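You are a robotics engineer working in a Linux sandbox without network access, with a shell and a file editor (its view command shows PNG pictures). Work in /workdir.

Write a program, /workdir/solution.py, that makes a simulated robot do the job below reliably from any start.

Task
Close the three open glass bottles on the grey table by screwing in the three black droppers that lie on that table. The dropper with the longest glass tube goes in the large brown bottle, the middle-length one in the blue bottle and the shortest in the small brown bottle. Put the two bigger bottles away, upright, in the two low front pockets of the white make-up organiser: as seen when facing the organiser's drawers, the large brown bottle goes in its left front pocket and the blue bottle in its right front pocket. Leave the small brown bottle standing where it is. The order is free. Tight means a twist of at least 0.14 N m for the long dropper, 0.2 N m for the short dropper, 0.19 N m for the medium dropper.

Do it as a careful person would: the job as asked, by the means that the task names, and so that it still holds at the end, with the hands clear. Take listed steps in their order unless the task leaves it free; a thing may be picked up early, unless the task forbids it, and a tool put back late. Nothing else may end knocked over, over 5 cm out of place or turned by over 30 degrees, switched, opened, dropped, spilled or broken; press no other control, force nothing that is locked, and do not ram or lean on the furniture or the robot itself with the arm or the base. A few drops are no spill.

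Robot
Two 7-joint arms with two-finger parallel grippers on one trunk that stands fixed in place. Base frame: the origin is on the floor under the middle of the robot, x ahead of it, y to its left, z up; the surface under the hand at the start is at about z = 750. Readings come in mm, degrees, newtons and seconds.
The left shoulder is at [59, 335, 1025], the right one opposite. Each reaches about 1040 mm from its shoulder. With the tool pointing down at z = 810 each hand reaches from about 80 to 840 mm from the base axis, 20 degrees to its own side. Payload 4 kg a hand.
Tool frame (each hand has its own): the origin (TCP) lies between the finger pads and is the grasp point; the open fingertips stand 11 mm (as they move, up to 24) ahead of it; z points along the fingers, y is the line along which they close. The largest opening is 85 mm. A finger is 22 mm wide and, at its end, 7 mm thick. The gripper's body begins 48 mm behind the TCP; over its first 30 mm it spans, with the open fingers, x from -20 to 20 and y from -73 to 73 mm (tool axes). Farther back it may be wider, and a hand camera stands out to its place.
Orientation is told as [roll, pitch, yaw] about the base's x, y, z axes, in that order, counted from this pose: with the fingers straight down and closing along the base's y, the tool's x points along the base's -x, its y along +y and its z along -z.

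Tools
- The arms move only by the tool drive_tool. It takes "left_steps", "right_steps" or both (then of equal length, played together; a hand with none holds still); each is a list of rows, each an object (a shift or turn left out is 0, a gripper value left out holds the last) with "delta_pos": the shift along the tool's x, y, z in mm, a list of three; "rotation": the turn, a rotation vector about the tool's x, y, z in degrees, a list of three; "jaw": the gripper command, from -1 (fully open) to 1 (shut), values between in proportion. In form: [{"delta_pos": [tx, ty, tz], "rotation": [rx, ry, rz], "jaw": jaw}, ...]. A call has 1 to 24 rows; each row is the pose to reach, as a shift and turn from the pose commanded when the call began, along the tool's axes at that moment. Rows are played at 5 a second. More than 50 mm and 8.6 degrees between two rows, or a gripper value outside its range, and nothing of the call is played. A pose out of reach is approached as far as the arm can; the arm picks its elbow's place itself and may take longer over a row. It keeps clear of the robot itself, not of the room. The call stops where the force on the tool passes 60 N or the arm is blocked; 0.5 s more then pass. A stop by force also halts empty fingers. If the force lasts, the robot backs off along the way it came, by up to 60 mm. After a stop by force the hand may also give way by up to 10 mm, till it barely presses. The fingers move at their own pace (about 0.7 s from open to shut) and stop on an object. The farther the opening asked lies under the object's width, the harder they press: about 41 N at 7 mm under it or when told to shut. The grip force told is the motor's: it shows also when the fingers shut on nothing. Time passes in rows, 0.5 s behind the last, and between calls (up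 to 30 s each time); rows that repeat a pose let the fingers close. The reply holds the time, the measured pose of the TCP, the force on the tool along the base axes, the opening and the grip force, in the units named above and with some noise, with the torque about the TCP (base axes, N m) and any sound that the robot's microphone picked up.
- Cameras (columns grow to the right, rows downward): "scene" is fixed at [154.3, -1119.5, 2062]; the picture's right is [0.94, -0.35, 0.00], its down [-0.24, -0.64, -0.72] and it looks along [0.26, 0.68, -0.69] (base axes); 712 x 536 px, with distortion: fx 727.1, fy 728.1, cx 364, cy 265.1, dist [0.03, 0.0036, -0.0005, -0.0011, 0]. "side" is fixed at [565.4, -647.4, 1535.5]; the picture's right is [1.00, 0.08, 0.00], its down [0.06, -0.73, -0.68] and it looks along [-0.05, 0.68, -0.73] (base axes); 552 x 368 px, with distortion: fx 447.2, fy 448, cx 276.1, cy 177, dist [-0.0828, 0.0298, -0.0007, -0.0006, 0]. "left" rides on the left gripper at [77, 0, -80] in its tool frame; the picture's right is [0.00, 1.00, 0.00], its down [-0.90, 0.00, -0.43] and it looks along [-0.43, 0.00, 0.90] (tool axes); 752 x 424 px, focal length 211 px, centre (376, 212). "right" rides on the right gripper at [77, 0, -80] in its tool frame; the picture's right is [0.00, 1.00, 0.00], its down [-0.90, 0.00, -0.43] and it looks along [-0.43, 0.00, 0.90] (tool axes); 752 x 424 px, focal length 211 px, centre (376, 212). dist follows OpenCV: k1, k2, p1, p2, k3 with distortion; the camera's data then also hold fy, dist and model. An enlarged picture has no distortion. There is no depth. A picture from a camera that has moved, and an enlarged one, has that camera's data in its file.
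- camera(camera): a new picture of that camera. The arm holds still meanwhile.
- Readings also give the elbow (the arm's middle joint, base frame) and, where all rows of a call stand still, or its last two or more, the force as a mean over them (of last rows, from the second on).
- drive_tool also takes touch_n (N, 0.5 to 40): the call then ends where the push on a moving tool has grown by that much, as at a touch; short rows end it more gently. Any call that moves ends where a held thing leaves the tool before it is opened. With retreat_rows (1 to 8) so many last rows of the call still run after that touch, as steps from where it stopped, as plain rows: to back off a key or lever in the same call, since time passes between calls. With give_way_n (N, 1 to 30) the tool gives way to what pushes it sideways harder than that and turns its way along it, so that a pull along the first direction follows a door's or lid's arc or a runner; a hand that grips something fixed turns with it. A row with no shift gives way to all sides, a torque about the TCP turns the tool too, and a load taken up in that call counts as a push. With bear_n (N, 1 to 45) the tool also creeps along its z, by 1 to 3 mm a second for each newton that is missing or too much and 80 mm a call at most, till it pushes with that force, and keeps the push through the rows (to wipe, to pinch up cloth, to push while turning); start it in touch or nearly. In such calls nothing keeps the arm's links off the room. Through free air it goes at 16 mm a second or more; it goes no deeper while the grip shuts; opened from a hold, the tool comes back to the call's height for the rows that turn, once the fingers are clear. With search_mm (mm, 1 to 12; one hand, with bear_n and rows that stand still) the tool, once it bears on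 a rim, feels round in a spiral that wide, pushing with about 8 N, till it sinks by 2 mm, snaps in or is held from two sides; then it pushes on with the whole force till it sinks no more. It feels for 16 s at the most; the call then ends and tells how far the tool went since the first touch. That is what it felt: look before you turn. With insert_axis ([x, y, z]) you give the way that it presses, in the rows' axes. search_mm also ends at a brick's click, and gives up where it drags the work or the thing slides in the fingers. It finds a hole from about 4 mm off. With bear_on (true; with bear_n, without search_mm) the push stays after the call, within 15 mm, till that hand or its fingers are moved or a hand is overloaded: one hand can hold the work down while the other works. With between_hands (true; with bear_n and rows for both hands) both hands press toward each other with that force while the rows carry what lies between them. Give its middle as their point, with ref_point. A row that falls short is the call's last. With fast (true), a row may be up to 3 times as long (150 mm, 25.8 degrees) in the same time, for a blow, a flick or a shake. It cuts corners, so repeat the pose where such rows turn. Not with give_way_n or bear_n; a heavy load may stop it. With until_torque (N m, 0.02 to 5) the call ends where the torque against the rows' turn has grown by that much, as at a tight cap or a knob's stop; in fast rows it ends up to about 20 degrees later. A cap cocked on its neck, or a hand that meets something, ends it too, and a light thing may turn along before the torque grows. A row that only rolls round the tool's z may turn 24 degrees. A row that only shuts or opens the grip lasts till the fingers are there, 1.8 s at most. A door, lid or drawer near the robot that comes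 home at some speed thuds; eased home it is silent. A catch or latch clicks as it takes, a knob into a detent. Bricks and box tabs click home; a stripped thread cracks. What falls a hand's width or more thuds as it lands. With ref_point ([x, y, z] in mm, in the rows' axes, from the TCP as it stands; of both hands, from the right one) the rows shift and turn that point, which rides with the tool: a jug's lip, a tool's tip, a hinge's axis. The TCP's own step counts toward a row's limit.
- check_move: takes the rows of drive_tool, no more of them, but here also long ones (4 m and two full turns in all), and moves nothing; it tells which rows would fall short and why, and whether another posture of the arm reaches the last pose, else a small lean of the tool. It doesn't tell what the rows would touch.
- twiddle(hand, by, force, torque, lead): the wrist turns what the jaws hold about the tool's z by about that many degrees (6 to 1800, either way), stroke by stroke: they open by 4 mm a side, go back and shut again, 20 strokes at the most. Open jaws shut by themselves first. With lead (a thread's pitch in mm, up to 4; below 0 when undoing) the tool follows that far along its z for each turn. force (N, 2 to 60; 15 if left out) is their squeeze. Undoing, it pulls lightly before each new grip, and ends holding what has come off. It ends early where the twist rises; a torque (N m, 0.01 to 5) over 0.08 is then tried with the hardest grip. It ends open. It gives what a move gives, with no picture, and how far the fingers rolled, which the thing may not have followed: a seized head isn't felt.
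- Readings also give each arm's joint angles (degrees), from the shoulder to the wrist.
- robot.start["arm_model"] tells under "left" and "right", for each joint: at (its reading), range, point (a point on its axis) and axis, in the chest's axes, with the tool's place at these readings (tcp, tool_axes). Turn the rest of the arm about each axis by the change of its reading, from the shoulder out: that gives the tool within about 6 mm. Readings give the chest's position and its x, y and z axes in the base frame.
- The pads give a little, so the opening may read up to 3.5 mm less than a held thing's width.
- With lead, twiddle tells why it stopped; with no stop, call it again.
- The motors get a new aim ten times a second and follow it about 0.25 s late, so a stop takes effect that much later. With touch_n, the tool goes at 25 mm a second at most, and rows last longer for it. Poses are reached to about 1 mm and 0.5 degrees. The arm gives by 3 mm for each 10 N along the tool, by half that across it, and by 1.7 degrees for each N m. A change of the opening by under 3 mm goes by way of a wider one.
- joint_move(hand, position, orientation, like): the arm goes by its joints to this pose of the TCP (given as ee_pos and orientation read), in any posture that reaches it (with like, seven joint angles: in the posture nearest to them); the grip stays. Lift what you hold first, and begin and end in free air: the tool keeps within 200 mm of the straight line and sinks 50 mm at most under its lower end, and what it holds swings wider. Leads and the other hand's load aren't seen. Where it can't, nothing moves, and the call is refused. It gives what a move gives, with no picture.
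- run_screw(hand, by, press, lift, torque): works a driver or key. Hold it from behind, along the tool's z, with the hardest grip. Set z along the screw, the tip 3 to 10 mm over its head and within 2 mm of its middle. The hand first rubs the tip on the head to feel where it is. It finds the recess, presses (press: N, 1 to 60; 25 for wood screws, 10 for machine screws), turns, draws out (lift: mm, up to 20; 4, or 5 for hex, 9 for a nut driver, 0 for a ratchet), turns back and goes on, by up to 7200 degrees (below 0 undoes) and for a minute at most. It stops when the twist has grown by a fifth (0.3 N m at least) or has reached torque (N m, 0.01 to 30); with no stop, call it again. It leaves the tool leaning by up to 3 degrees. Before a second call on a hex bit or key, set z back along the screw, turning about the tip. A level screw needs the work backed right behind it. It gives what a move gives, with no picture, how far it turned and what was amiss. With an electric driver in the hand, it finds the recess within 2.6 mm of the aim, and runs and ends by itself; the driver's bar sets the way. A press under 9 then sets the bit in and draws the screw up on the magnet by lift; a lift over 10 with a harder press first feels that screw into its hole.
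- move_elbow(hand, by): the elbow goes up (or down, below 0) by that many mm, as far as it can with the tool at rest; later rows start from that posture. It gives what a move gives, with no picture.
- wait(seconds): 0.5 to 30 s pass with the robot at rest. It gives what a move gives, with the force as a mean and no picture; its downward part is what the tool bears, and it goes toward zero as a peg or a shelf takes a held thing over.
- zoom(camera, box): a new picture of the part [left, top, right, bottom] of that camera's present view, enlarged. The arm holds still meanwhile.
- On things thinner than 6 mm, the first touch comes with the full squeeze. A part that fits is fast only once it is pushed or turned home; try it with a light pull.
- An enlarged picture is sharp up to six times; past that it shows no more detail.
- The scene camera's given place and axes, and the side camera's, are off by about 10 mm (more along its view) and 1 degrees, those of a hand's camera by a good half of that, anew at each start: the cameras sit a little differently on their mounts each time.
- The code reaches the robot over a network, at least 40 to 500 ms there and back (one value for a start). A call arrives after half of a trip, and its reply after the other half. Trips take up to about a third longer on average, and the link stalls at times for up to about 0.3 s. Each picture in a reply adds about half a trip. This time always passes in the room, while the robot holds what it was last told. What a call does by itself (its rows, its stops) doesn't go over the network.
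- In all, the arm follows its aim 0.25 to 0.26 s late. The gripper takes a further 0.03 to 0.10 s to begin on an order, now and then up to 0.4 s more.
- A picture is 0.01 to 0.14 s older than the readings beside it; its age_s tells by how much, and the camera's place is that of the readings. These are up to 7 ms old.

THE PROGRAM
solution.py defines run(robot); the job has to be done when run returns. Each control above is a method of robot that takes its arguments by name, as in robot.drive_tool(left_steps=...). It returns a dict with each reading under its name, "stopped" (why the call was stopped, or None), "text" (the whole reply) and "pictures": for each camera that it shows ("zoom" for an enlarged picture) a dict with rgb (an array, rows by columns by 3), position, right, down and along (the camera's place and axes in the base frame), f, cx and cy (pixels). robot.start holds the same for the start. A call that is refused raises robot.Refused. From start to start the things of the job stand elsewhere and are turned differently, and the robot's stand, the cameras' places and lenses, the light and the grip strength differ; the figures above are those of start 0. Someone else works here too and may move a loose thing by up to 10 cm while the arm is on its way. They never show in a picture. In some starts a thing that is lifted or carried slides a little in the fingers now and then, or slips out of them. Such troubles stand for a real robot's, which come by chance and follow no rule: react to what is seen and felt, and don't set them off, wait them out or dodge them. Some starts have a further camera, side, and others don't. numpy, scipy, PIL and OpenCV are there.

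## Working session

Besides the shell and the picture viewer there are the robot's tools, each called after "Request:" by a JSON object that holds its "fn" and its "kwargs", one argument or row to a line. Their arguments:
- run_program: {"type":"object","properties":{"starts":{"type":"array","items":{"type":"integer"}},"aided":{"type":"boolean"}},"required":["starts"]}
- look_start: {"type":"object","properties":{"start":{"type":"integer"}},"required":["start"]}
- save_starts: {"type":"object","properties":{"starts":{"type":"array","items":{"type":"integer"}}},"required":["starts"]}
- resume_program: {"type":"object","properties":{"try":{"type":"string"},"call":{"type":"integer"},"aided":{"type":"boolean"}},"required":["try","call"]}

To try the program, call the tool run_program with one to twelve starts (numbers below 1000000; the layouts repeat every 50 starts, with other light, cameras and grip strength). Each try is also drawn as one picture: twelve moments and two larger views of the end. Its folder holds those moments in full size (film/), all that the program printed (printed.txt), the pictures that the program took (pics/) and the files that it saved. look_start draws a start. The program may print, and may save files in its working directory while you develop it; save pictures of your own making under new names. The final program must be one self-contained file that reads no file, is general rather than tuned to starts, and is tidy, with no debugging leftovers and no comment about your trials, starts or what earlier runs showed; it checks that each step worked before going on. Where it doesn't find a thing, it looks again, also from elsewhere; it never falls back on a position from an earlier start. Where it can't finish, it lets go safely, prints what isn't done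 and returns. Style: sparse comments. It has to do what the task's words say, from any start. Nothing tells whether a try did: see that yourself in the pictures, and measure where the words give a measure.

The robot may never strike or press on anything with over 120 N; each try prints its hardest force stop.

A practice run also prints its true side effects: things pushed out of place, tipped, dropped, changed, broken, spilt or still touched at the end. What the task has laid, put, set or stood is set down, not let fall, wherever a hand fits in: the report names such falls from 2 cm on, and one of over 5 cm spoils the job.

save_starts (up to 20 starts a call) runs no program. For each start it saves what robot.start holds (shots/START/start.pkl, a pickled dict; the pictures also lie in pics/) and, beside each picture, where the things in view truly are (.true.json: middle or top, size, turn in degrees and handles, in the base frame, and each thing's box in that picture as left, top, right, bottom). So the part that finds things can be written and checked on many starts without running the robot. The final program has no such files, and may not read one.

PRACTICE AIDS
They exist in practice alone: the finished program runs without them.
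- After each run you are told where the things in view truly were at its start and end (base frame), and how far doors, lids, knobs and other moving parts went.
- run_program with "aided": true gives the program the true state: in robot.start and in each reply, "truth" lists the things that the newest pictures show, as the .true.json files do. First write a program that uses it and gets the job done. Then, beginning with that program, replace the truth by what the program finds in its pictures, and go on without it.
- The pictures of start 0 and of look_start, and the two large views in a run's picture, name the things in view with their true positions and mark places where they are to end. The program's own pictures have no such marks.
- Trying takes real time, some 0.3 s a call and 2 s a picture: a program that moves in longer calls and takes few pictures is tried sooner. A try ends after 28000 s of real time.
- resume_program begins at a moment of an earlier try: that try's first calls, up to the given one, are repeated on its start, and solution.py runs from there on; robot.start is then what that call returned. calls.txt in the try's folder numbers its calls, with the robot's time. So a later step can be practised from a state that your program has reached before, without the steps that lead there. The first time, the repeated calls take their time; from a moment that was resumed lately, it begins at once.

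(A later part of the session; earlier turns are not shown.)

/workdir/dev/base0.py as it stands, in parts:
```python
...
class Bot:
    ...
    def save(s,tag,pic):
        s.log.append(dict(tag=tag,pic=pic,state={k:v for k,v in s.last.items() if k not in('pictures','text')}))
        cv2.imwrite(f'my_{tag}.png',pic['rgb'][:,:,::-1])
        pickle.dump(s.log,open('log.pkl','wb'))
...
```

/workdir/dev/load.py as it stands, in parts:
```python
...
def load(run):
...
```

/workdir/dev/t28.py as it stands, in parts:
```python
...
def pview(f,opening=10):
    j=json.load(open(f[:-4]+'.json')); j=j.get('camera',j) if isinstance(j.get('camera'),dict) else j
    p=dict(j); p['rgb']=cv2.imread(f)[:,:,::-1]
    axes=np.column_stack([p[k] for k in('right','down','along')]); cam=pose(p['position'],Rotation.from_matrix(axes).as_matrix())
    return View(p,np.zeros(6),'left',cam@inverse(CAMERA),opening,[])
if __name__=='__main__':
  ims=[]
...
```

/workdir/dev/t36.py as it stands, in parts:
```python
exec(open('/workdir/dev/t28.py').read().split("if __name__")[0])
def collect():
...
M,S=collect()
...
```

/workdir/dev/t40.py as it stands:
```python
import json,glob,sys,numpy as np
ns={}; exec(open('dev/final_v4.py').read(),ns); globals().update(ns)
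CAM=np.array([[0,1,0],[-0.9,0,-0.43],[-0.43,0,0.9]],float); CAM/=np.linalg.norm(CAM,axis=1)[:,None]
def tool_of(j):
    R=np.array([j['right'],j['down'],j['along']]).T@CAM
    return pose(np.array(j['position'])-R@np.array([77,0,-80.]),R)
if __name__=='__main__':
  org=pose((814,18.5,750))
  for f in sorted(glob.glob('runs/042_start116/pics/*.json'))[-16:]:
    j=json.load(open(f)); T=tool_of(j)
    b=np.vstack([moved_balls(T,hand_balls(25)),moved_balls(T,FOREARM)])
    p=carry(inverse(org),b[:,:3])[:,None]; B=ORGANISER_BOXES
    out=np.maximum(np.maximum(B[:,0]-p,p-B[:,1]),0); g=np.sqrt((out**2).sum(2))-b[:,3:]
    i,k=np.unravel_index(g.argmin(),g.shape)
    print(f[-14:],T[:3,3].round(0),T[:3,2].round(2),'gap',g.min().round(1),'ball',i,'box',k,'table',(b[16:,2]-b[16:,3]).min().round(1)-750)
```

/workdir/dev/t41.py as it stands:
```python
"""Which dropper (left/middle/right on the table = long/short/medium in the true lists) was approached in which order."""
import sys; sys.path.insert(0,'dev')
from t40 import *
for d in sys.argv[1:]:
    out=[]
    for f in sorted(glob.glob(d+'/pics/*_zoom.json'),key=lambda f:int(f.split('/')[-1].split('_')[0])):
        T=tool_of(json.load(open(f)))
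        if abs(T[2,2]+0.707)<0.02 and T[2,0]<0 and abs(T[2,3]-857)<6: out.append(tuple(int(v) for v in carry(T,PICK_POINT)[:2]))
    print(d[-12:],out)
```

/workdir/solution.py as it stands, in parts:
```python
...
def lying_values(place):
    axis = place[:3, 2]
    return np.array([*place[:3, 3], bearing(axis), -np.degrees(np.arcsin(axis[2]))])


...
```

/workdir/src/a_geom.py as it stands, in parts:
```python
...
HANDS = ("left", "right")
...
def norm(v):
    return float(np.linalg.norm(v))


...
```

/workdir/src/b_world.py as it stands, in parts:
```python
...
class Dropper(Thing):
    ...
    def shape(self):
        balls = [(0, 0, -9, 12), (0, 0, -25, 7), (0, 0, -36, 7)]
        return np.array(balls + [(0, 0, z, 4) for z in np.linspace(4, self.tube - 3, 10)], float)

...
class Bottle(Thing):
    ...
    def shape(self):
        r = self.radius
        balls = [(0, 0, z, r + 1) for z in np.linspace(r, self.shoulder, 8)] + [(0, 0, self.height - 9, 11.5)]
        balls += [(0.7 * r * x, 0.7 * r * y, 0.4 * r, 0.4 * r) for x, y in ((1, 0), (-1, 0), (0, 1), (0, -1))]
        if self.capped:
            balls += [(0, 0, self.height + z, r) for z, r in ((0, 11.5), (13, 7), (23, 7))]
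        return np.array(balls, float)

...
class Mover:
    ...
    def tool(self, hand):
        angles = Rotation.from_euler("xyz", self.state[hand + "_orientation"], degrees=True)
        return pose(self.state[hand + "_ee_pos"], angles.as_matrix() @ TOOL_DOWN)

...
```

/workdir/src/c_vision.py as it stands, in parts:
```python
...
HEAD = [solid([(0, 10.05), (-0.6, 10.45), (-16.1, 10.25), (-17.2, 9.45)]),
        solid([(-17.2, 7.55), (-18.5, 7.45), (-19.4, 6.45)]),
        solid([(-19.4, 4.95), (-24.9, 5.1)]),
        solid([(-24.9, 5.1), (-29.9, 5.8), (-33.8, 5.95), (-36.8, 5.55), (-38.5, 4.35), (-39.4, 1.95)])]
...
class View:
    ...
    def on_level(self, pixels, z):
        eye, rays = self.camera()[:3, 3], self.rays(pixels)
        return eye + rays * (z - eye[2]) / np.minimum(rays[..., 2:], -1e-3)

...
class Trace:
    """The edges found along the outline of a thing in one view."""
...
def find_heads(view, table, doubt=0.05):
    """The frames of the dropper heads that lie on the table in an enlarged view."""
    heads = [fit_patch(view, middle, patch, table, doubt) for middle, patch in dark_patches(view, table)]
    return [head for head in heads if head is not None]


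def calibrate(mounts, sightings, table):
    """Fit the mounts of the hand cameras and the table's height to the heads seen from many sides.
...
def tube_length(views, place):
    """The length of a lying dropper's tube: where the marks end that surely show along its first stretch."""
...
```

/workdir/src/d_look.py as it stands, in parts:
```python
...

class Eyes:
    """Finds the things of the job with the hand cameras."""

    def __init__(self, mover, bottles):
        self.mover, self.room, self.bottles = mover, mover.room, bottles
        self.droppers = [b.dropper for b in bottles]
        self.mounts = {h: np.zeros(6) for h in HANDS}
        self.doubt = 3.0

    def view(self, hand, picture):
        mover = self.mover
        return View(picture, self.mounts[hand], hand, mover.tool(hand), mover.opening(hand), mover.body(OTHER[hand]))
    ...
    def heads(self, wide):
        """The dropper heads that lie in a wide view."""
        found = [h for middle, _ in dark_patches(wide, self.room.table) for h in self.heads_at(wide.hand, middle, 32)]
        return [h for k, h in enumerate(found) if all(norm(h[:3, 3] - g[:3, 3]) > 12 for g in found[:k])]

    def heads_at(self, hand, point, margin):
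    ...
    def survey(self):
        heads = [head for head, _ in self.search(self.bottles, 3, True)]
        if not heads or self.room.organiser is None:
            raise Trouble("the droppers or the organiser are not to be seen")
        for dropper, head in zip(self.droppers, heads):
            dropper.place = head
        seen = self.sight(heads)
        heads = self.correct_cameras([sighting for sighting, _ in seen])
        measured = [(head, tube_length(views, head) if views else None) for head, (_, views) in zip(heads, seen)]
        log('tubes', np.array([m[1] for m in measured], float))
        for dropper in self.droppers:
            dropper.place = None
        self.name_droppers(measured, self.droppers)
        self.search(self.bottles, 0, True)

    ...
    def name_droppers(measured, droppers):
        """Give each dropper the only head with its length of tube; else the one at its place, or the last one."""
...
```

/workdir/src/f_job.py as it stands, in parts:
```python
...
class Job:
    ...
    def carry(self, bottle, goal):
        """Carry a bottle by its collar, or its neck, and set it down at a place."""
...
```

```bash
cd /workdir; cat dev/t36.py | head -30; cat > dev/t45.py <<'E'
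exec(open('/workdir/dev/t28.py').read().split("if __name__")[0])
from multiprocessing import Pool
def survey(d):
    fs=sorted(glob.glob(d+'/pics/*.png'),key=lambda f:int(f.split('/')[-1].split('_')[0]))
    fs=[f for f in fs if not f.split('/')[-1].startswith('000')]
    groups=[]
    for f in fs:
        j=json.load(open(f[:-4]+'.json'))
        if groups and norm(np.array(j['position'])-groups[-1][0])<3: groups[-1][1].append(f)
        else: groups.append((np.array(j['position']),[f]))
    G=[];
    for p,g in groups:
        if all('zoom' in f for f in g): G.append(g)
        elif G: break
    M={h:np.zeros(6) for h in HANDS}; heads=[]; S=[]; T=[]; raw=[]
    first=[f for f in fs if 'zoom' not in f][0]
    ys=[pview(g[0]).tool[1,3] for g in G]
    nums=[(int(g[0].split('/')[-1].split('_')[0]),int(g[-1].split('/')[-1].split('_')[0])) for g in G]
    cut=5 if len(G)>=10 else len(G)//2
    order=('left','right') if 'left' in [f for f in fs if 'zoom' not in f and int(f.split('/')[-1].split('_')[0])<nums[0][0]][-1] else ('right','left')
    for gi,g in enumerate(G):
        hand=order[gi>=cut]; last=None
        for f in g:
            v=pview(f); v.hand=hand; v.mount=M[hand]; v.n=f.split('/')[-1][:3]
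            c=v.on_level(np.array(v.rgb.shape[1::-1])/2.,761)
            if last is not None and norm((c-carry(last[1],(0,0,53)))[:2])<30 and norm((c-carry(last[1],(0,0,-16)))[:2])>35:
                T[last[0]].append(v); last=None; continue
            last=None
            for place in find_heads(v,750.,3.0):
                if norm((carry(place,(0,0,-16))-c)[:2])>45: continue
                k=next((k for k,h in enumerate(heads) if norm((h-place)[:2,3])<35),None)
                if k is None: heads.append(place); S.append({}); T.append([]); k=len(heads)-1
                S[k][v]=(place,Trace(v,place,HEAD,'dark',1)); last=(k,place)
    keep=[k for k in range(len(S)) if len(S[k])>1]
    table,H,matches=calibrate(M,[S[k] for k in keep],750.)
    return sorted([(h,T[k]) for h,k in zip(H,keep)],key=lambda x:-x[0][1,3]),np.sort(matches)[:2]
def one(d):
    try: R,m=survey(d)
    except Exception as e: return d[-12:]+' '+repr(e)
    pickle.dump(R,open('/tmp/tubes/'+d.split('/')[-1]+'.pkl','wb'))
    return f"{d[-12:]} {m} "+'  '.join(f"y{h[1,3]:.0f}: {tube_length(t,h) if t else None} {[float(tube_length([v],h)) for v in t]}" for h,t in R)
if __name__=='__main__':
    os.makedirs('/tmp/tubes',exist_ok=True)
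    with Pool(2) as p:
        for s in p.imap(one,sys.argv[1:]): print(s,flush=True)
E
timeout 560 python dev/t45.py runs/042_start*
```

```text
exec(open('/workdir/dev/t28.py').read().split("if __name__")[0])
def collect():
    M={h:np.zeros(6) for h in HANDS}; S={}
    for n in (32,34,40,42,47,48,52,53,58,59,67,69,74,76,81,82,86,87,94,95):
        v=pview(f'/workdir/runs/037_start106/pics/{n:03d}_zoom.png'); v.n=n; v.hand='left' if n<60 else 'right'; v.mount=M[v.hand]
        for h in find_heads(v,750,3.0): S.setdefault(int(h[1,3]>0)+int(h[1,3]>140),{})[v]=h
    return M,list(S.values())
M,S=collect()
t,H,m=calibrate([v for s in S for v in s],S,750.)
print(round(t,2),M,[lying_values(h) for h in H],{v.n:round(float(x),2) for v,x in m.items()})
ims=[]
for n in (17,18,23,24,25,26,27,28,100,101,102,103,112,116):
  for f in glob.glob(f'/workdir/runs/037_start106/pics/{n:03d}_*.png'):
    v=pview(f); v.n=n; im=bgr(v); Hs=find_heads(v,750,3.0) if 'zoom' in f else []
    for h in Hs: dots(im,outline(v,h,HEAD,2)[1])
    print(n,[lying_values(h).round(1).tolist() for h in Hs]); ims.append(im)
mont(ims,5,'v/a.png',0.4)
042_start109 [0.71 0.73] y158: 89.5 [90.0, 89.5]  y14: 36.0 [37.0, 36.0, 36.0, 32.0]  y-180: 57.0 [56.0, 57.5]
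042_start110 [0.65 0.67] y213: 93.0 [92.0, 94.0]  y65: 36.5 [37.5, 37.0, 36.5, 36.0]  y-130: 57.5 [55.0, 58.0]
042_start111 [0.74 0.76] y211: 89.0 [89.5, 89.0]  y65: 36.5 [37.0, 37.0, 36.5, 36.0]  y-131: 57.5 [58.0, 56.5]
042_start112 [0.43 0.67] y111: 89.5 [89.5, 89.5]  y-36: 37.0 [37.5, 36.0, 36.5, 37.5]  y-230: 57.5 [56.5, 57.5]
042_start113 [0.62 0.75] y163: 92.5 [92.0, 92.5]  y15: 36.5 [37.0, 37.5, 36.0, 37.0]  y-180: 57.5 [56.5, 58.0]
042_start114 [0.6  0.66] y111: 90.5 [90.5]  y-35: 37.0 [37.5, 36.5, 36.0, 38.0]  y-231: 58.0 [57.5, 58.5]
042_start115 [0.62 0.64] y212: 92.5 [91.5, 93.0]  y65: 36.5 [38.0, 37.5, 32.0, 36.5]  y-130: 57.5 [57.0, 58.0]
042_start116 [0.74 0.82] y159: 87.5 [89.5, 87.0]  y14: 37.0 [37.5, 37.0, 36.5, 37.0]  y-181: 58.0 [56.5, 58.5]
042_start156 [0.8  0.83] y211: 88.5 [89.0, 88.5]  y66: 36.5 [37.0, 36.5, 36.5, 36.5]  y-130: 58.0 [58.0, 58.0, 58.5, 58.5]
042_start192 [0.63 0.75] y110: 89.0 [90.5, 89.0]  y-36: 36.0 [36.5, 35.5, 36.0, 34.0]  y-230: 57.0 [55.5, 57.5]
```

```bash
cd /workdir; cat runs/02[5-9]_*/log.txt runs/03*/log.txt 2>/dev/null | grep " twist \[" | sed 's/|T.*//; s/.*twist //' | tr -s ' ' | sed 's/\.[0-9]*//g' | awk '{print NF, $0}' | sort -n | awk 'NR%6==0 || $1>11' | cut -c1-150; for f in runs/02[5-9]_*/log.txt runs/03*/log.txt; do grep -A1 " twist \[" $f | grep -v "^--" | awk '/twist \[/ && !/\]/{getline n; print $0 n}' ; done | tr -s ' ' | sed 's/\.[0-9]*//g' | cut -c1-200 | head -20
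```

```text
1 [26] 
1 [32] 
2 [23 26] 
3 [21 22 28] 
3 [27 29 ] 
4 [27 28 28 31] 
5 [23 24 28 26 31] 
6 [27 16 25 22 29 31] 
8 [19 20 18 24 24 27 27 30] 
9 [18 22 21 24 26 24 27 28 31] 
10 [22 9 12 11 16 19 20 22 21 24] 
12 [19 15 20 16 18 23 26 23 24 26 26 31] 
12 [27 21 22 17 15 18 20 24 27 26 31 ] 
13 [21 22 17 22 20 19 6 12 17 22 22 23 30] 
13 [28 23 23 22 19 11 15 16 21 23 26 27 32] 
14 [26 26 23 21 22 21 14 13 14 21 26 28 27 32] 
16 [27 28 28 28 25 26 21 19 17 16 22 22 26 28 31 ] 
20 [15 14 23 23 26 23 28 29 22 26 28 23 23 23 13 17 19 20 25 31] 
```

```bash
cd /workdir; python - <<'E'
exec(open('/workdir/dev/t28.py').read().split("if __name__")[0])
for n in (17,18,19,20,21,30,31,32,33,34):
    v=pview(f'runs/042_start156/pics/{n:03d}_zoom.png'); print(n,[lying_values(h).round(0).tolist() for h in find_heads(v,750.,3.0)])
E
python - <<'E'
p='/workdir/src/d_look.py'; s=open(p).read()
def sub(a,b):
    global s
    assert s.count(a)==1,a
    s=s.replace(a,b)
sub('''

class Eyes:
''','''

def distinct(heads):
    """The indices of the heads that do not repeat an earlier one."""
    return [k for k, head in enumerate(heads) if all(norm((head - other)[:3, 3]) > 12 for other in heads[:k])]


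class Eyes:
''')
sub('''        return [h for k, h in enumerate(found) if all(norm(h[:3, 3] - g[:3, 3]) > 12 for g in found[:k])]
''','''        return [found[k] for k in distinct(found)]
''')
sub('''        self.name_droppers(measured, self.droppers)
''','''        self.name_droppers([measured[k] for k in distinct(heads)], self.droppers)
''')
open(p,'w').write(s)
E
python final.py && cp solution.py dev/final_v5.py && diff dev/final_v4.py solution.py
```

```text
17 []
18 []
19 [[583.0, 76.0, 770.0, -105.0, 2.0]]
20 [[519.0, -119.0, 766.0, 0.0, -0.0]]
21 []
30 [[513.0, -140.0, 769.0, -1.0, 0.0]]
31 [[517.0, 201.0, 768.0, -1.0, 4.0]]
32 []
33 [[578.0, 55.0, 769.0, -106.0, 0.0]]
34 []
once: ['_light', '_blue', '_robot', '_dark', '_brown']
attrs never read: set()
long: []
2045 lines
1064a1065,1069
> def distinct(heads):
>     """The indices of the heads that do not repeat an earlier one."""
>     return [k for k, head in enumerate(heads) if all(norm((head - other)[:3, 3]) > 12 for other in heads[:k])]
> 
> 
1110c1115
<         return [h for k, h in enumerate(found) if all(norm(h[:3, 3] - g[:3, 3]) > 12 for g in found[:k])]
---
>         return [found[k] for k in distinct(found)]
1287c1292
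<         self.name_droppers(measured, self.droppers)
---
>         self.name_droppers([measured[k] for k in distinct(heads)], self.droppers)
```

Request:
{"fn": "run_program", "kwargs": {
  "starts": [117,118,119,120,121,122,123,124,125,126]
}}

```text
start 117: the program ran to its end; ended at 983 s after 558 calls; force stops 0; side effects: none; picture: runs/048_start117/film.png
truly, at the start (base frame, mm): large dropper bottle middle [722.0, -40.0, 805.0], turned -70.0 degrees; lavender bottle middle [684.0, -250.0, 789.0], turned 123.0 degrees; slim dropper bottle middle [705.0, -162.0, 779.0], turned -70.0 degrees; organiser left front pocket top [859.0, -70.0, 757.0], turned -90.0 degrees; medium dropper middle [530.0, -230.0, 760.0], turned -90.0 degrees; long dropper middle [546.0, 110.0, 758.0], turned -90.0 degrees; short dropper middle [584.0, -35.0, 761.0], turned 165.0 degrees; perfume cap middle [864.0, -188.0, 909.0], turned -82.0 degrees; perfume bottle middle [864.0, -188.0, 861.0], turned -82.0 degrees; organiser lid middle [893.0, -204.0, 870.0], turned to -0.0 degrees (shut 0.0, open 67.0)
truly, at the end (base frame, mm): large dropper bottle middle [861.0, -68.0, 812.0], turned -69.0 degrees; lavender bottle middle [861.0, -342.0, 796.0], turned 123.0 degrees; slim dropper bottle middle [706.0, -162.0, 779.0], turned -72.0 degrees; organiser left front pocket top [859.0, -70.0, 757.0], turned -90.0 degrees; organiser right front pocket top [859.0, -338.0, 757.0], turned -90.0 degrees
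truly, parts that move: organiser lid turns from 0 (shut) to 67 (open) degrees: -0 at the start, -0 to -0 on the way, -0 at the end; organiser top drawer slides from 0 (shut) to 140 (open) mm: 0 at the start, 0 to 0 on the way, 0 at the end; swivel mirror turns from 0 (shut) to 180 (open) degrees: 124.1 at the start, 124.1 to 124.2 on the way, 124.2 at the end; organiser bottom drawer slides from 0 (shut) to 140 (open) mm: 0 at the start, 0 to 0 on the way, 0 at the end; oil pump slides from 0 (shut) to 15 (open) mm: -0 at the start, -0 to -0 on the way, -0 at the end
The large brown bottle is closed with the long dropper, to a twist of 0.35 N m.
The blue bottle is closed with the medium dropper, to a twist of 0.30 N m.
The small brown bottle is closed with the short dropper, to a twist of 0.30 N m.
Done: all three bottles are closed and in their places.

start 118: the program ran to its end; ended at 954 s after 545 calls; force stops 0; side effects: none; picture: runs/048_start118/film.png
truly, at the start (base frame, mm): large dropper bottle middle [706.0, 137.0, 805.0], turned -87.0 degrees; lavender bottle middle [680.0, -104.0, 789.0], turned -90.0 degrees; slim dropper bottle middle [709.0, 50.0, 779.0], turned -169.0 degrees; organiser right front pocket top [859.0, -120.0, 757.0], turned -90.0 degrees; medium dropper middle [529.0, -180.0, 760.0], turned -90.0 degrees; long dropper middle [546.0, 160.0, 758.0], turned -90.0 degrees; short dropper middle [584.0, 15.0, 761.0], turned 165.0 degrees; perfume cap middle [864.0, 31.0, 909.0], turned -82.0 degrees
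truly, at the end (base frame, mm): large dropper bottle middle [859.0, 152.0, 812.0], turned -88.0 degrees; lavender bottle middle [858.0, -122.0, 796.0], turned -91.0 degrees; slim dropper bottle middle [710.0, 51.0, 779.0], turned -173.0 degrees; organiser right front pocket top [859.0, -120.0, 757.0], turned -90.0 degrees
truly, parts that move: organiser lid turns from 0 (shut) to 67 (open) degrees: -0 at the start, -0 to -0 on the way, -0 at the end; organiser top drawer slides from 0 (shut) to 140 (open) mm: 0 at the start, 0 to 0 on the way, 0 at the end; swivel mirror turns from 0 (shut) to 180 (open) degrees: 124.1 at the start, 124.1 to 124.2 on the way, 124.2 at the end; organiser bottom drawer slides from 0 (shut) to 140 (open) mm: 0 at the start, 0 to 0 on the way, 0 at the end; oil pump slides from 0 (shut) to 15 (open) mm: -0 at the start, -0 to -0 on the way, -0 at the end
The large brown bottle is closed with the long dropper, to a twist of 0.26 N m.
The blue bottle is closed with the medium dropper, to a twist of 0.32 N m.
The small brown bottle is closed with the short dropper, to a twist of 0.30 N m.
Done: all three bottles are closed and in their places.

start 119: the program ran to its end; ended at 941 s after 540 calls; force stops 0; side effects: none; picture: runs/048_start119/film.png
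truly, at the start (base frame, mm): large dropper bottle middle [731.0, 185.0, 805.0], turned 177.0 degrees; lavender bottle middle [680.0, -53.0, 789.0], turned -90.0 degrees; slim dropper bottle middle [742.0, 127.0, 779.0], turned 135.0 degrees; organiser left front pocket top [859.0, 200.0, 757.0], turned -90.0 degrees; organiser right front pocket top [859.0, -69.0, 757.0], turned -90.0 degrees; medium dropper middle [529.0, -180.0, 760.0], turned -90.0 degrees; long dropper middle [546.0, 160.0, 758.0], turned -90.0 degrees; short dropper middle [584.0, 15.0, 761.0], turned 165.0 degrees
truly, at the end (base frame, mm): large dropper bottle middle [861.0, 204.0, 812.0], turned 176.0 degrees; lavender bottle middle [860.0, -71.0, 796.0], turned -93.0 degrees; slim dropper bottle middle [743.0, 127.0, 779.0], turned 134.0 degrees; organiser right front pocket top [859.0, -69.0, 757.0], turned -90.0 degrees
truly, parts that move: organiser lid turns from 0 (shut) to 67 (open) degrees: -0 at the start, -0 to -0 on the way, -0 at the end; organiser top drawer slides from 0 (shut) to 140 (open) mm: 0 at the start, 0 to 0 on the way, 0 at the end; swivel mirror turns from 0 (shut) to 180 (open) degrees: 124.1 at the start, 124.1 to 124.2 on the way, 124.2 at the end; organiser bottom drawer slides from 0 (shut) to 140 (open) mm: 0 at the start, 0 to 0 on the way, 0 at the end; oil pump slides from 0 (shut) to 15 (open) mm: -0 at the start, -0 to -0 on the way, -0 at the end
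The large brown bottle is closed with the long dropper, to a twist of 0.32 N m.
The blue bottle is closed with the medium dropper, to a twist of 0.30 N m.
The small brown bottle is closed with the short dropper, to a twist of 0.30 N m.
Done: all three bottles are closed and in their places.

start 120: the program ran to its end; ended at 959 s after 541 calls; force stops 0; side effects: none; picture: runs/048_start120/film.png
truly, at the start (base frame, mm): large dropper bottle middle [689.0, 47.0, 805.0], turned 37.0 degrees; lavender bottle middle [648.0, -155.0, 789.0], turned 65.0 degrees; slim dropper bottle middle [703.0, -72.0, 779.0], turned 170.0 degrees; organiser right front pocket top [809.0, -268.0, 757.0], turned -90.0 degrees; medium dropper middle [479.0, -230.0, 760.0], turned -90.0 degrees; long dropper middle [496.0, 110.0, 758.0], turned -90.0 degrees; short dropper middle [534.0, -35.0, 761.0], turned 165.0 degrees; perfume cap middle [813.0, -117.0, 909.0], turned -82.0 degrees; perfume bottle middle [813.0, -117.0, 861.0], turned -82.0 degrees; organiser lid middle [843.0, -133.0, 870.0], turned to -0.0 degrees (shut 0.0, open 67.0); organiser top drawer middle [846.0, -133.0, 830.0], slid to 0.0 (shut 0.0, open 140.0); swivel mirror middle [896.0, -133.0, 988.0], turned to 124.1 degrees (shut 0.0, open 180.0)
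truly, at the end (base frame, mm): large dropper bottle middle [810.0, 6.0, 812.0], turned 36.0 degrees; lavender bottle middle [809.0, -268.0, 796.0], turned 64.0 degrees; slim dropper bottle middle [704.0, -72.0, 779.0], turned 169.0 degrees; organiser right front pocket top [809.0, -268.0, 757.0], turned -90.0 degrees
truly, parts that move: organiser lid turns from 0 (shut) to 67 (open) degrees: -0 at the start, -0 to -0 on the way, -0 at the end; organiser top drawer slides from 0 (shut) to 140 (open) mm: 0 at the start, 0 to 0 on the way, 0 at the end; swivel mirror turns from 0 (shut) to 180 (open) degrees: 124.1 at the start, 124.1 to 124.2 on the way, 124.2 at the end; organiser bottom drawer slides from 0 (shut) to 140 (open) mm: 0 at the start, 0 to 0 on the way, 0 at the end; oil pump slides from 0 (shut) to 15 (open) mm: -0 at the start, -0 to -0 on the way, -0 at the end
The large brown bottle is closed with the long dropper, to a twist of 0.25 N m.
The blue bottle is closed with the medium dropper, to a twist of 0.32 N m.
The small brown bottle is closed with the short dropper, to a twist of 0.30 N m.
Done: all three bottles are closed and in their places.

start 121: the program ran to its end; ended at 1057 s after 570 calls; force stops 0; side effects: none; picture: runs/048_start121/film.png
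truly, at the start (base frame, mm): large dropper bottle middle [688.0, 4.0, 805.0], turned 150.0 degrees; lavender bottle middle [660.0, -200.0, 789.0], turned -19.0 degrees; slim dropper bottle middle [676.0, -109.0, 779.0], turned -20.0 degrees; long dropper middle [496.0, 110.0, 758.0], turned -90.0 degrees; medium dropper middle [479.0, -230.0, 760.0], turned -90.0 degrees; short dropper middle [534.0, -35.0, 761.0], turned 165.0 degrees; perfume cap middle [813.0, -134.0, 909.0], turned -82.0 degrees
truly, at the end (base frame, mm): large dropper bottle middle [810.0, -13.0, 812.0], turned 149.0 degrees; lavender bottle middle [810.0, -287.0, 796.0], turned -19.0 degrees; slim dropper bottle middle [676.0, -110.0, 779.0], turned -22.0 degrees; organiser left front pocket top [809.0, -16.0, 757.0], turned -90.0 degrees; organiser right front pocket top [809.0, -285.0, 757.0], turned -90.0 degrees
truly, parts that move: organiser lid turns from 0 (shut) to 67 (open) degrees: -0 at the start, -0 to -0 on the way, -0 at the end; organiser top drawer slides from 0 (shut) to 140 (open) mm: 0 at the start, 0 to 0 on the way, 0 at the end; swivel mirror turns from 0 (shut) to 180 (open) degrees: 124.1 at the start, 124.1 to 124.2 on the way, 124.2 at the end; organiser bottom drawer slides from 0 (shut) to 140 (open) mm: 0 at the start, 0 to 0 on the way, 0 at the end; oil pump slides from 0 (shut) to 15 (open) mm: -0 at the start, -0 to -0 on the way, -0 at the end
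The large brown bottle is closed with the long dropper, to a twist of 0.24 N m.
The blue bottle is closed with the medium dropper, to a twist of 0.31 N m.
The small brown bottle is closed with the short dropper, to a twist of 0.31 N m.
Done: all three bottles are closed and in their places.

start 122: the program ran to its end; ended at 949 s after 581 calls; force stops 0; side effects: none; picture: runs/048_start122/film.png
truly, at the start (base frame, mm): large dropper bottle middle [784.0, 261.0, 805.0], turned -59.0 degrees; lavender bottle middle [754.0, -19.0, 789.0], turned 105.0 degrees; slim dropper bottle middle [780.0, 133.0, 779.0], turned -44.0 degrees; organiser left front pocket top [909.0, 214.0, 757.0], turned -90.0 degrees; organiser right front pocket top [909.0, -55.0, 757.0], turned -90.0 degrees; long dropper middle [596.0, 210.0, 758.0], turned -90.0 degrees; medium dropper middle [580.0, -130.0, 760.0], turned -90.0 degrees; short dropper middle [634.0, 65.0, 761.0], turned 165.0 degrees
truly, at the end (base frame, mm): large dropper bottle middle [910.0, 216.0, 812.0], turned -59.0 degrees; lavender bottle middle [909.0, -55.0, 796.0], turned 105.0 degrees; slim dropper bottle middle [781.0, 133.0, 779.0], turned -45.0 degrees; organiser left front pocket top [909.0, 214.0, 757.0], turned -90.0 degrees; organiser right front pocket top [909.0, -55.0, 757.0], turned -90.0 degrees
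truly, parts that move: organiser lid turns from 0 (shut) to 67 (open) degrees: -0 at the start, -0 to -0 on the way, -0 at the end; organiser top drawer slides from 0 (shut) to 140 (open) mm: 0 at the start, 0 to 0 on the way, 0 at the end; swivel mirror turns from 0 (shut) to 180 (open) degrees: 124.1 at the start, 124.1 to 124.2 on the way, 124.2 at the end; organiser bottom drawer slides from 0 (shut) to 140 (open) mm: 0 at the start, 0 to 0 on the way, 0 at the end; oil pump slides from 0 (shut) to 15 (open) mm: -0 at the start, -0 to -0 on the way, -0 at the end
The large brown bottle is closed with the long dropper, to a twist of 0.25 N m.
The blue bottle is closed with the medium dropper, to a twist of 0.32 N m.
The small brown bottle is closed with the short dropper, to a twist of 0.31 N m.
Done: all three bottles are closed and in their places.

start 123: the program ran to its end; ended at 937 s after 546 calls; force stops 0; side effects: none; picture: runs/048_start123/film.png
truly, at the start (base frame, mm): large dropper bottle middle [664.0, 28.0, 805.0], turned 68.0 degrees; lavender bottle middle [614.0, -154.0, 789.0], turned 163.0 degrees; slim dropper bottle middle [657.0, -63.0, 779.0], turned -31.0 degrees; organiser right front pocket top [809.0, -223.0, 757.0], turned -90.0 degrees; medium dropper middle [479.0, -180.0, 760.0], turned -90.0 degrees; long dropper middle [496.0, 160.0, 758.0], turned -90.0 degrees; short dropper middle [534.0, 15.0, 761.0], turned 165.0 degrees; perfume cap middle [813.0, -72.0, 909.0], turned -82.0 degrees
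truly, at the end (base frame, mm): large dropper bottle middle [810.0, 51.0, 812.0], turned 67.0 degrees; lavender bottle middle [811.0, -224.0, 796.0], turned 163.0 degrees; slim dropper bottle middle [657.0, -64.0, 779.0], turned -30.0 degrees; organiser right front pocket top [809.0, -223.0, 757.0], turned -90.0 degrees; glass stirring rod middle [565.0, -700.0, 753.0], turned -82.0 degrees
truly, parts that move: organiser lid turns from 0 (shut) to 67 (open) degrees: -0 at the start, -0 to -0 on the way, -0 at the end; organiser top drawer slides from 0 (shut) to 140 (open) mm: 0 at the start, 0 to 0 on the way, 0 at the end; swivel mirror turns from 0 (shut) to 180 (open) degrees: 124.1 at the start, 124.1 to 124.2 on the way, 124.2 at the end; organiser bottom drawer slides from 0 (shut) to 140 (open) mm: 0 at the start, 0 to 0 on the way, 0 at the end; oil pump slides from 0 (shut) to 15 (open) mm: -0 at the start, -0 to -0 on the way, -0 at the end
The large brown bottle is closed with the long dropper, to a twist of 0.25 N m.
The blue bottle is closed with the medium dropper, to a twist of 0.31 N m.
The small brown bottle is closed with the short dropper, to a twist of 0.30 N m.
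Done: all three bottles are closed and in their places.

start 124: the program ran to its end; ended at 917 s after 552 calls; force stops 0; side effects: none; picture: runs/048_start124/film.png
truly, at the start (base frame, mm): large dropper bottle middle [772.0, 50.0, 805.0], turned -70.0 degrees; lavender bottle middle [712.0, -188.0, 789.0], turned -102.0 degrees; slim dropper bottle middle [753.0, -53.0, 779.0], turned 118.0 degrees; organiser left front pocket top [909.0, 20.0, 757.0], turned -90.0 degrees; organiser right front pocket top [909.0, -249.0, 757.0], turned -90.0 degrees; medium dropper middle [579.0, -230.0, 760.0], turned -90.0 degrees; long dropper middle [596.0, 110.0, 758.0], turned -90.0 degrees; short dropper middle [634.0, -35.0, 761.0], turned 165.0 degrees
truly, at the end (base frame, mm): large dropper bottle middle [910.0, 24.0, 812.0], turned -71.0 degrees; lavender bottle middle [911.0, -251.0, 796.0], turned -103.0 degrees; slim dropper bottle middle [755.0, -53.0, 779.0], turned 117.0 degrees; organiser left front pocket top [909.0, 20.0, 757.0], turned -90.0 degrees; organiser right front pocket top [909.0, -249.0, 757.0], turned -90.0 degrees
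truly, parts that move: organiser lid turns from 0 (shut) to 67 (open) degrees: -0 at the start, -0 to -0 on the way, -0 at the end; organiser top drawer slides from 0 (shut) to 140 (open) mm: 0 at the start, 0 to 0 on the way, 0 at the end; swivel mirror turns from 0 (shut) to 180 (open) degrees: 124.1 at the start, 124.1 to 124.2 on the way, 124.2 at the end; organiser bottom drawer slides from 0 (shut) to 140 (open) mm: 0 at the start, 0 to 0 on the way, 0 at the end; oil pump slides from 0 (shut) to 15 (open) mm: -0 at the start, -0 to -0 on the way, -0 at the end
The large brown bottle is closed with the long dropper, to a twist of 0.25 N m.
The blue bottle is closed with the medium dropper, to a twist of 0.29 N m.
The small brown bottle is closed with the short dropper, to a twist of 0.33 N m.
Done: all three bottles are closed and in their places.

start 125: the program ran to its end; ended at 1103 s after 559 calls; force stops 0; side effects: none; picture: runs/048_start125/film.png
truly, at the start (base frame, mm): large dropper bottle middle [715.0, 145.0, 805.0], turned 22.0 degrees; lavender bottle middle [677.0, -57.0, 789.0], turned 27.0 degrees; slim dropper bottle middle [722.0, 71.0, 779.0], turned 172.0 degrees; organiser left front pocket top [859.0, 145.0, 757.0], turned -90.0 degrees; organiser right front pocket top [859.0, -124.0, 757.0], turned -90.0 degrees; medium dropper middle [530.0, -180.0, 760.0], turned -90.0 degrees; long dropper middle [546.0, 160.0, 758.0], turned -90.0 degrees; short dropper middle [584.0, 15.0, 761.0], turned 165.0 degrees; perfume cap middle [864.0, 27.0, 909.0], turned -82.0 degrees
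truly, at the end (base frame, mm): large dropper bottle middle [860.0, 148.0, 812.0], turned 23.0 degrees; lavender bottle middle [860.0, -127.0, 796.0], turned 25.0 degrees; slim dropper bottle middle [723.0, 71.0, 779.0], turned 172.0 degrees; organiser right front pocket top [859.0, -123.0, 757.0], turned -90.0 degrees
truly, parts that move: organiser lid turns from 0 (shut) to 67 (open) degrees: -0 at the start, -0 to -0 on the way, -0 at the end; organiser top drawer slides from 0 (shut) to 140 (open) mm: 0 at the start, 0 to 0 on the way, 0 at the end; swivel mirror turns from 0 (shut) to 180 (open) degrees: 124.1 at the start, 124.1 to 124.2 on the way, 124.2 at the end; organiser bottom drawer slides from 0 (shut) to 140 (open) mm: 0 at the start, 0 to 0 on the way, 0 at the end; oil pump slides from 0 (shut) to 15 (open) mm: -0 at the start, -0 to -0 on the way, -0 at the end
The large brown bottle is closed with the long dropper, to a twist of 0.25 N m.
The blue bottle is closed with the medium dropper, to a twist of 0.31 N m.
The small brown bottle is closed with the short dropper, to a twist of 0.30 N m.
Done: all three bottles are closed and in their places.

start 126: the program ran to its end; ended at 1254 s after 634 calls; force stops 0; side effects: none; picture: runs/048_start126/film.png
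truly, at the start (base frame, mm): large dropper bottle middle [679.0, 89.0, 805.0], turned -121.0 degrees; lavender bottle middle [632.0, -118.0, 789.0], turned 42.0 degrees; slim dropper bottle middle [681.0, -45.0, 779.0], turned 163.0 degrees; organiser left front pocket top [809.0, 67.0, 757.0], turned -90.0 degrees; organiser right front pocket top [809.0, -202.0, 757.0], turned -90.0 degrees; medium dropper middle [479.0, -180.0, 760.0], turned -90.0 degrees; long dropper middle [496.0, 160.0, 758.0], turned -90.0 degrees; short dropper middle [534.0, 15.0, 761.0], turned 165.0 degrees; perfume cap middle [813.0, -51.0, 909.0], turned -82.0 degrees
truly, at the end (base frame, mm): large dropper bottle middle [810.0, 69.0, 812.0], turned -123.0 degrees; lavender bottle middle [809.0, -204.0, 796.0], turned 44.0 degrees; slim dropper bottle middle [681.0, -45.0, 779.0], turned 157.0 degrees; organiser right front pocket top [809.0, -202.0, 757.0], turned -90.0 degrees; glass stirring rod middle [565.0, -700.0, 753.0], turned -82.0 degrees
truly, parts that move: organiser lid turns from 0 (shut) to 67 (open) degrees: -0 at the start, -0 to -0 on the way, -0 at the end; organiser top drawer slides from 0 (shut) to 140 (open) mm: 0 at the start, 0 to 0 on the way, 0 at the end; swivel mirror turns from 0 (shut) to 180 (open) degrees: 124.1 at the start, 124.1 to 124.2 on the way, 124.2 at the end; organiser bottom drawer slides from 0 (shut) to 140 (open) mm: 0 at the start, 0 to 0 on the way, 0 at the end; oil pump slides from 0 (shut) to 15 (open) mm: -0 at the start, -0 to -0 on the way, -0 at the end
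The large brown bottle is closed with the long dropper, to a twist of 0.24 N m.
The blue bottle is closed with the medium dropper, to a twist of 0.31 N m.
Setback: the blue bottle slid in the fingers, and was set down on the way
The small brown bottle is closed with the short dropper, to a twist of 0.31 N m.
Done: all three bottles are closed and in their places.
```

```bash
cd /workdir; python dev/t41.py runs/048_start*; cat > dev/ends.py <<'E'
import sys,glob
from PIL import Image, ImageDraw
ds=sys.argv[1:]; W=Image.new('RGB',(4*400,((len(ds)+3)//4)*300))
for i,d in enumerate(ds):
    im=Image.open(sorted(glob.glob(d+'/film/*.png'))[-1]).convert('RGB').crop((200,70,600,370))
    ImageDraw.Draw(im).text((3,3),d[-8:],fill=(255,255,0)); W.paste(im,(i%4*400,i//4*300))
W.save('/tmp/m.png')
E
python dev/ends.py runs/048_start*
```

```text
048_start117 [(521, 109), (519, -233), (582, -38)]
048_start118 [(522, 158), (521, -180), (584, 13)]
048_start119 [(521, 159), (521, -180), (584, 13)]
048_start120 [(471, 111), (468, -227), (532, -35)]
048_start121 [(470, 109), (467, -228), (532, -33)]
048_start122 [(569, 212), (568, -127), (633, 66)]
048_start123 [(476, 160), (469, -179), (532, 13)]
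048_start124 [(570, 109), (568, -228), (633, -34)]
048_start125 [(520, 160), (519, -179), (585, 16)]
048_start126 [(470, 159), (469, -179), (534, 16)]
```

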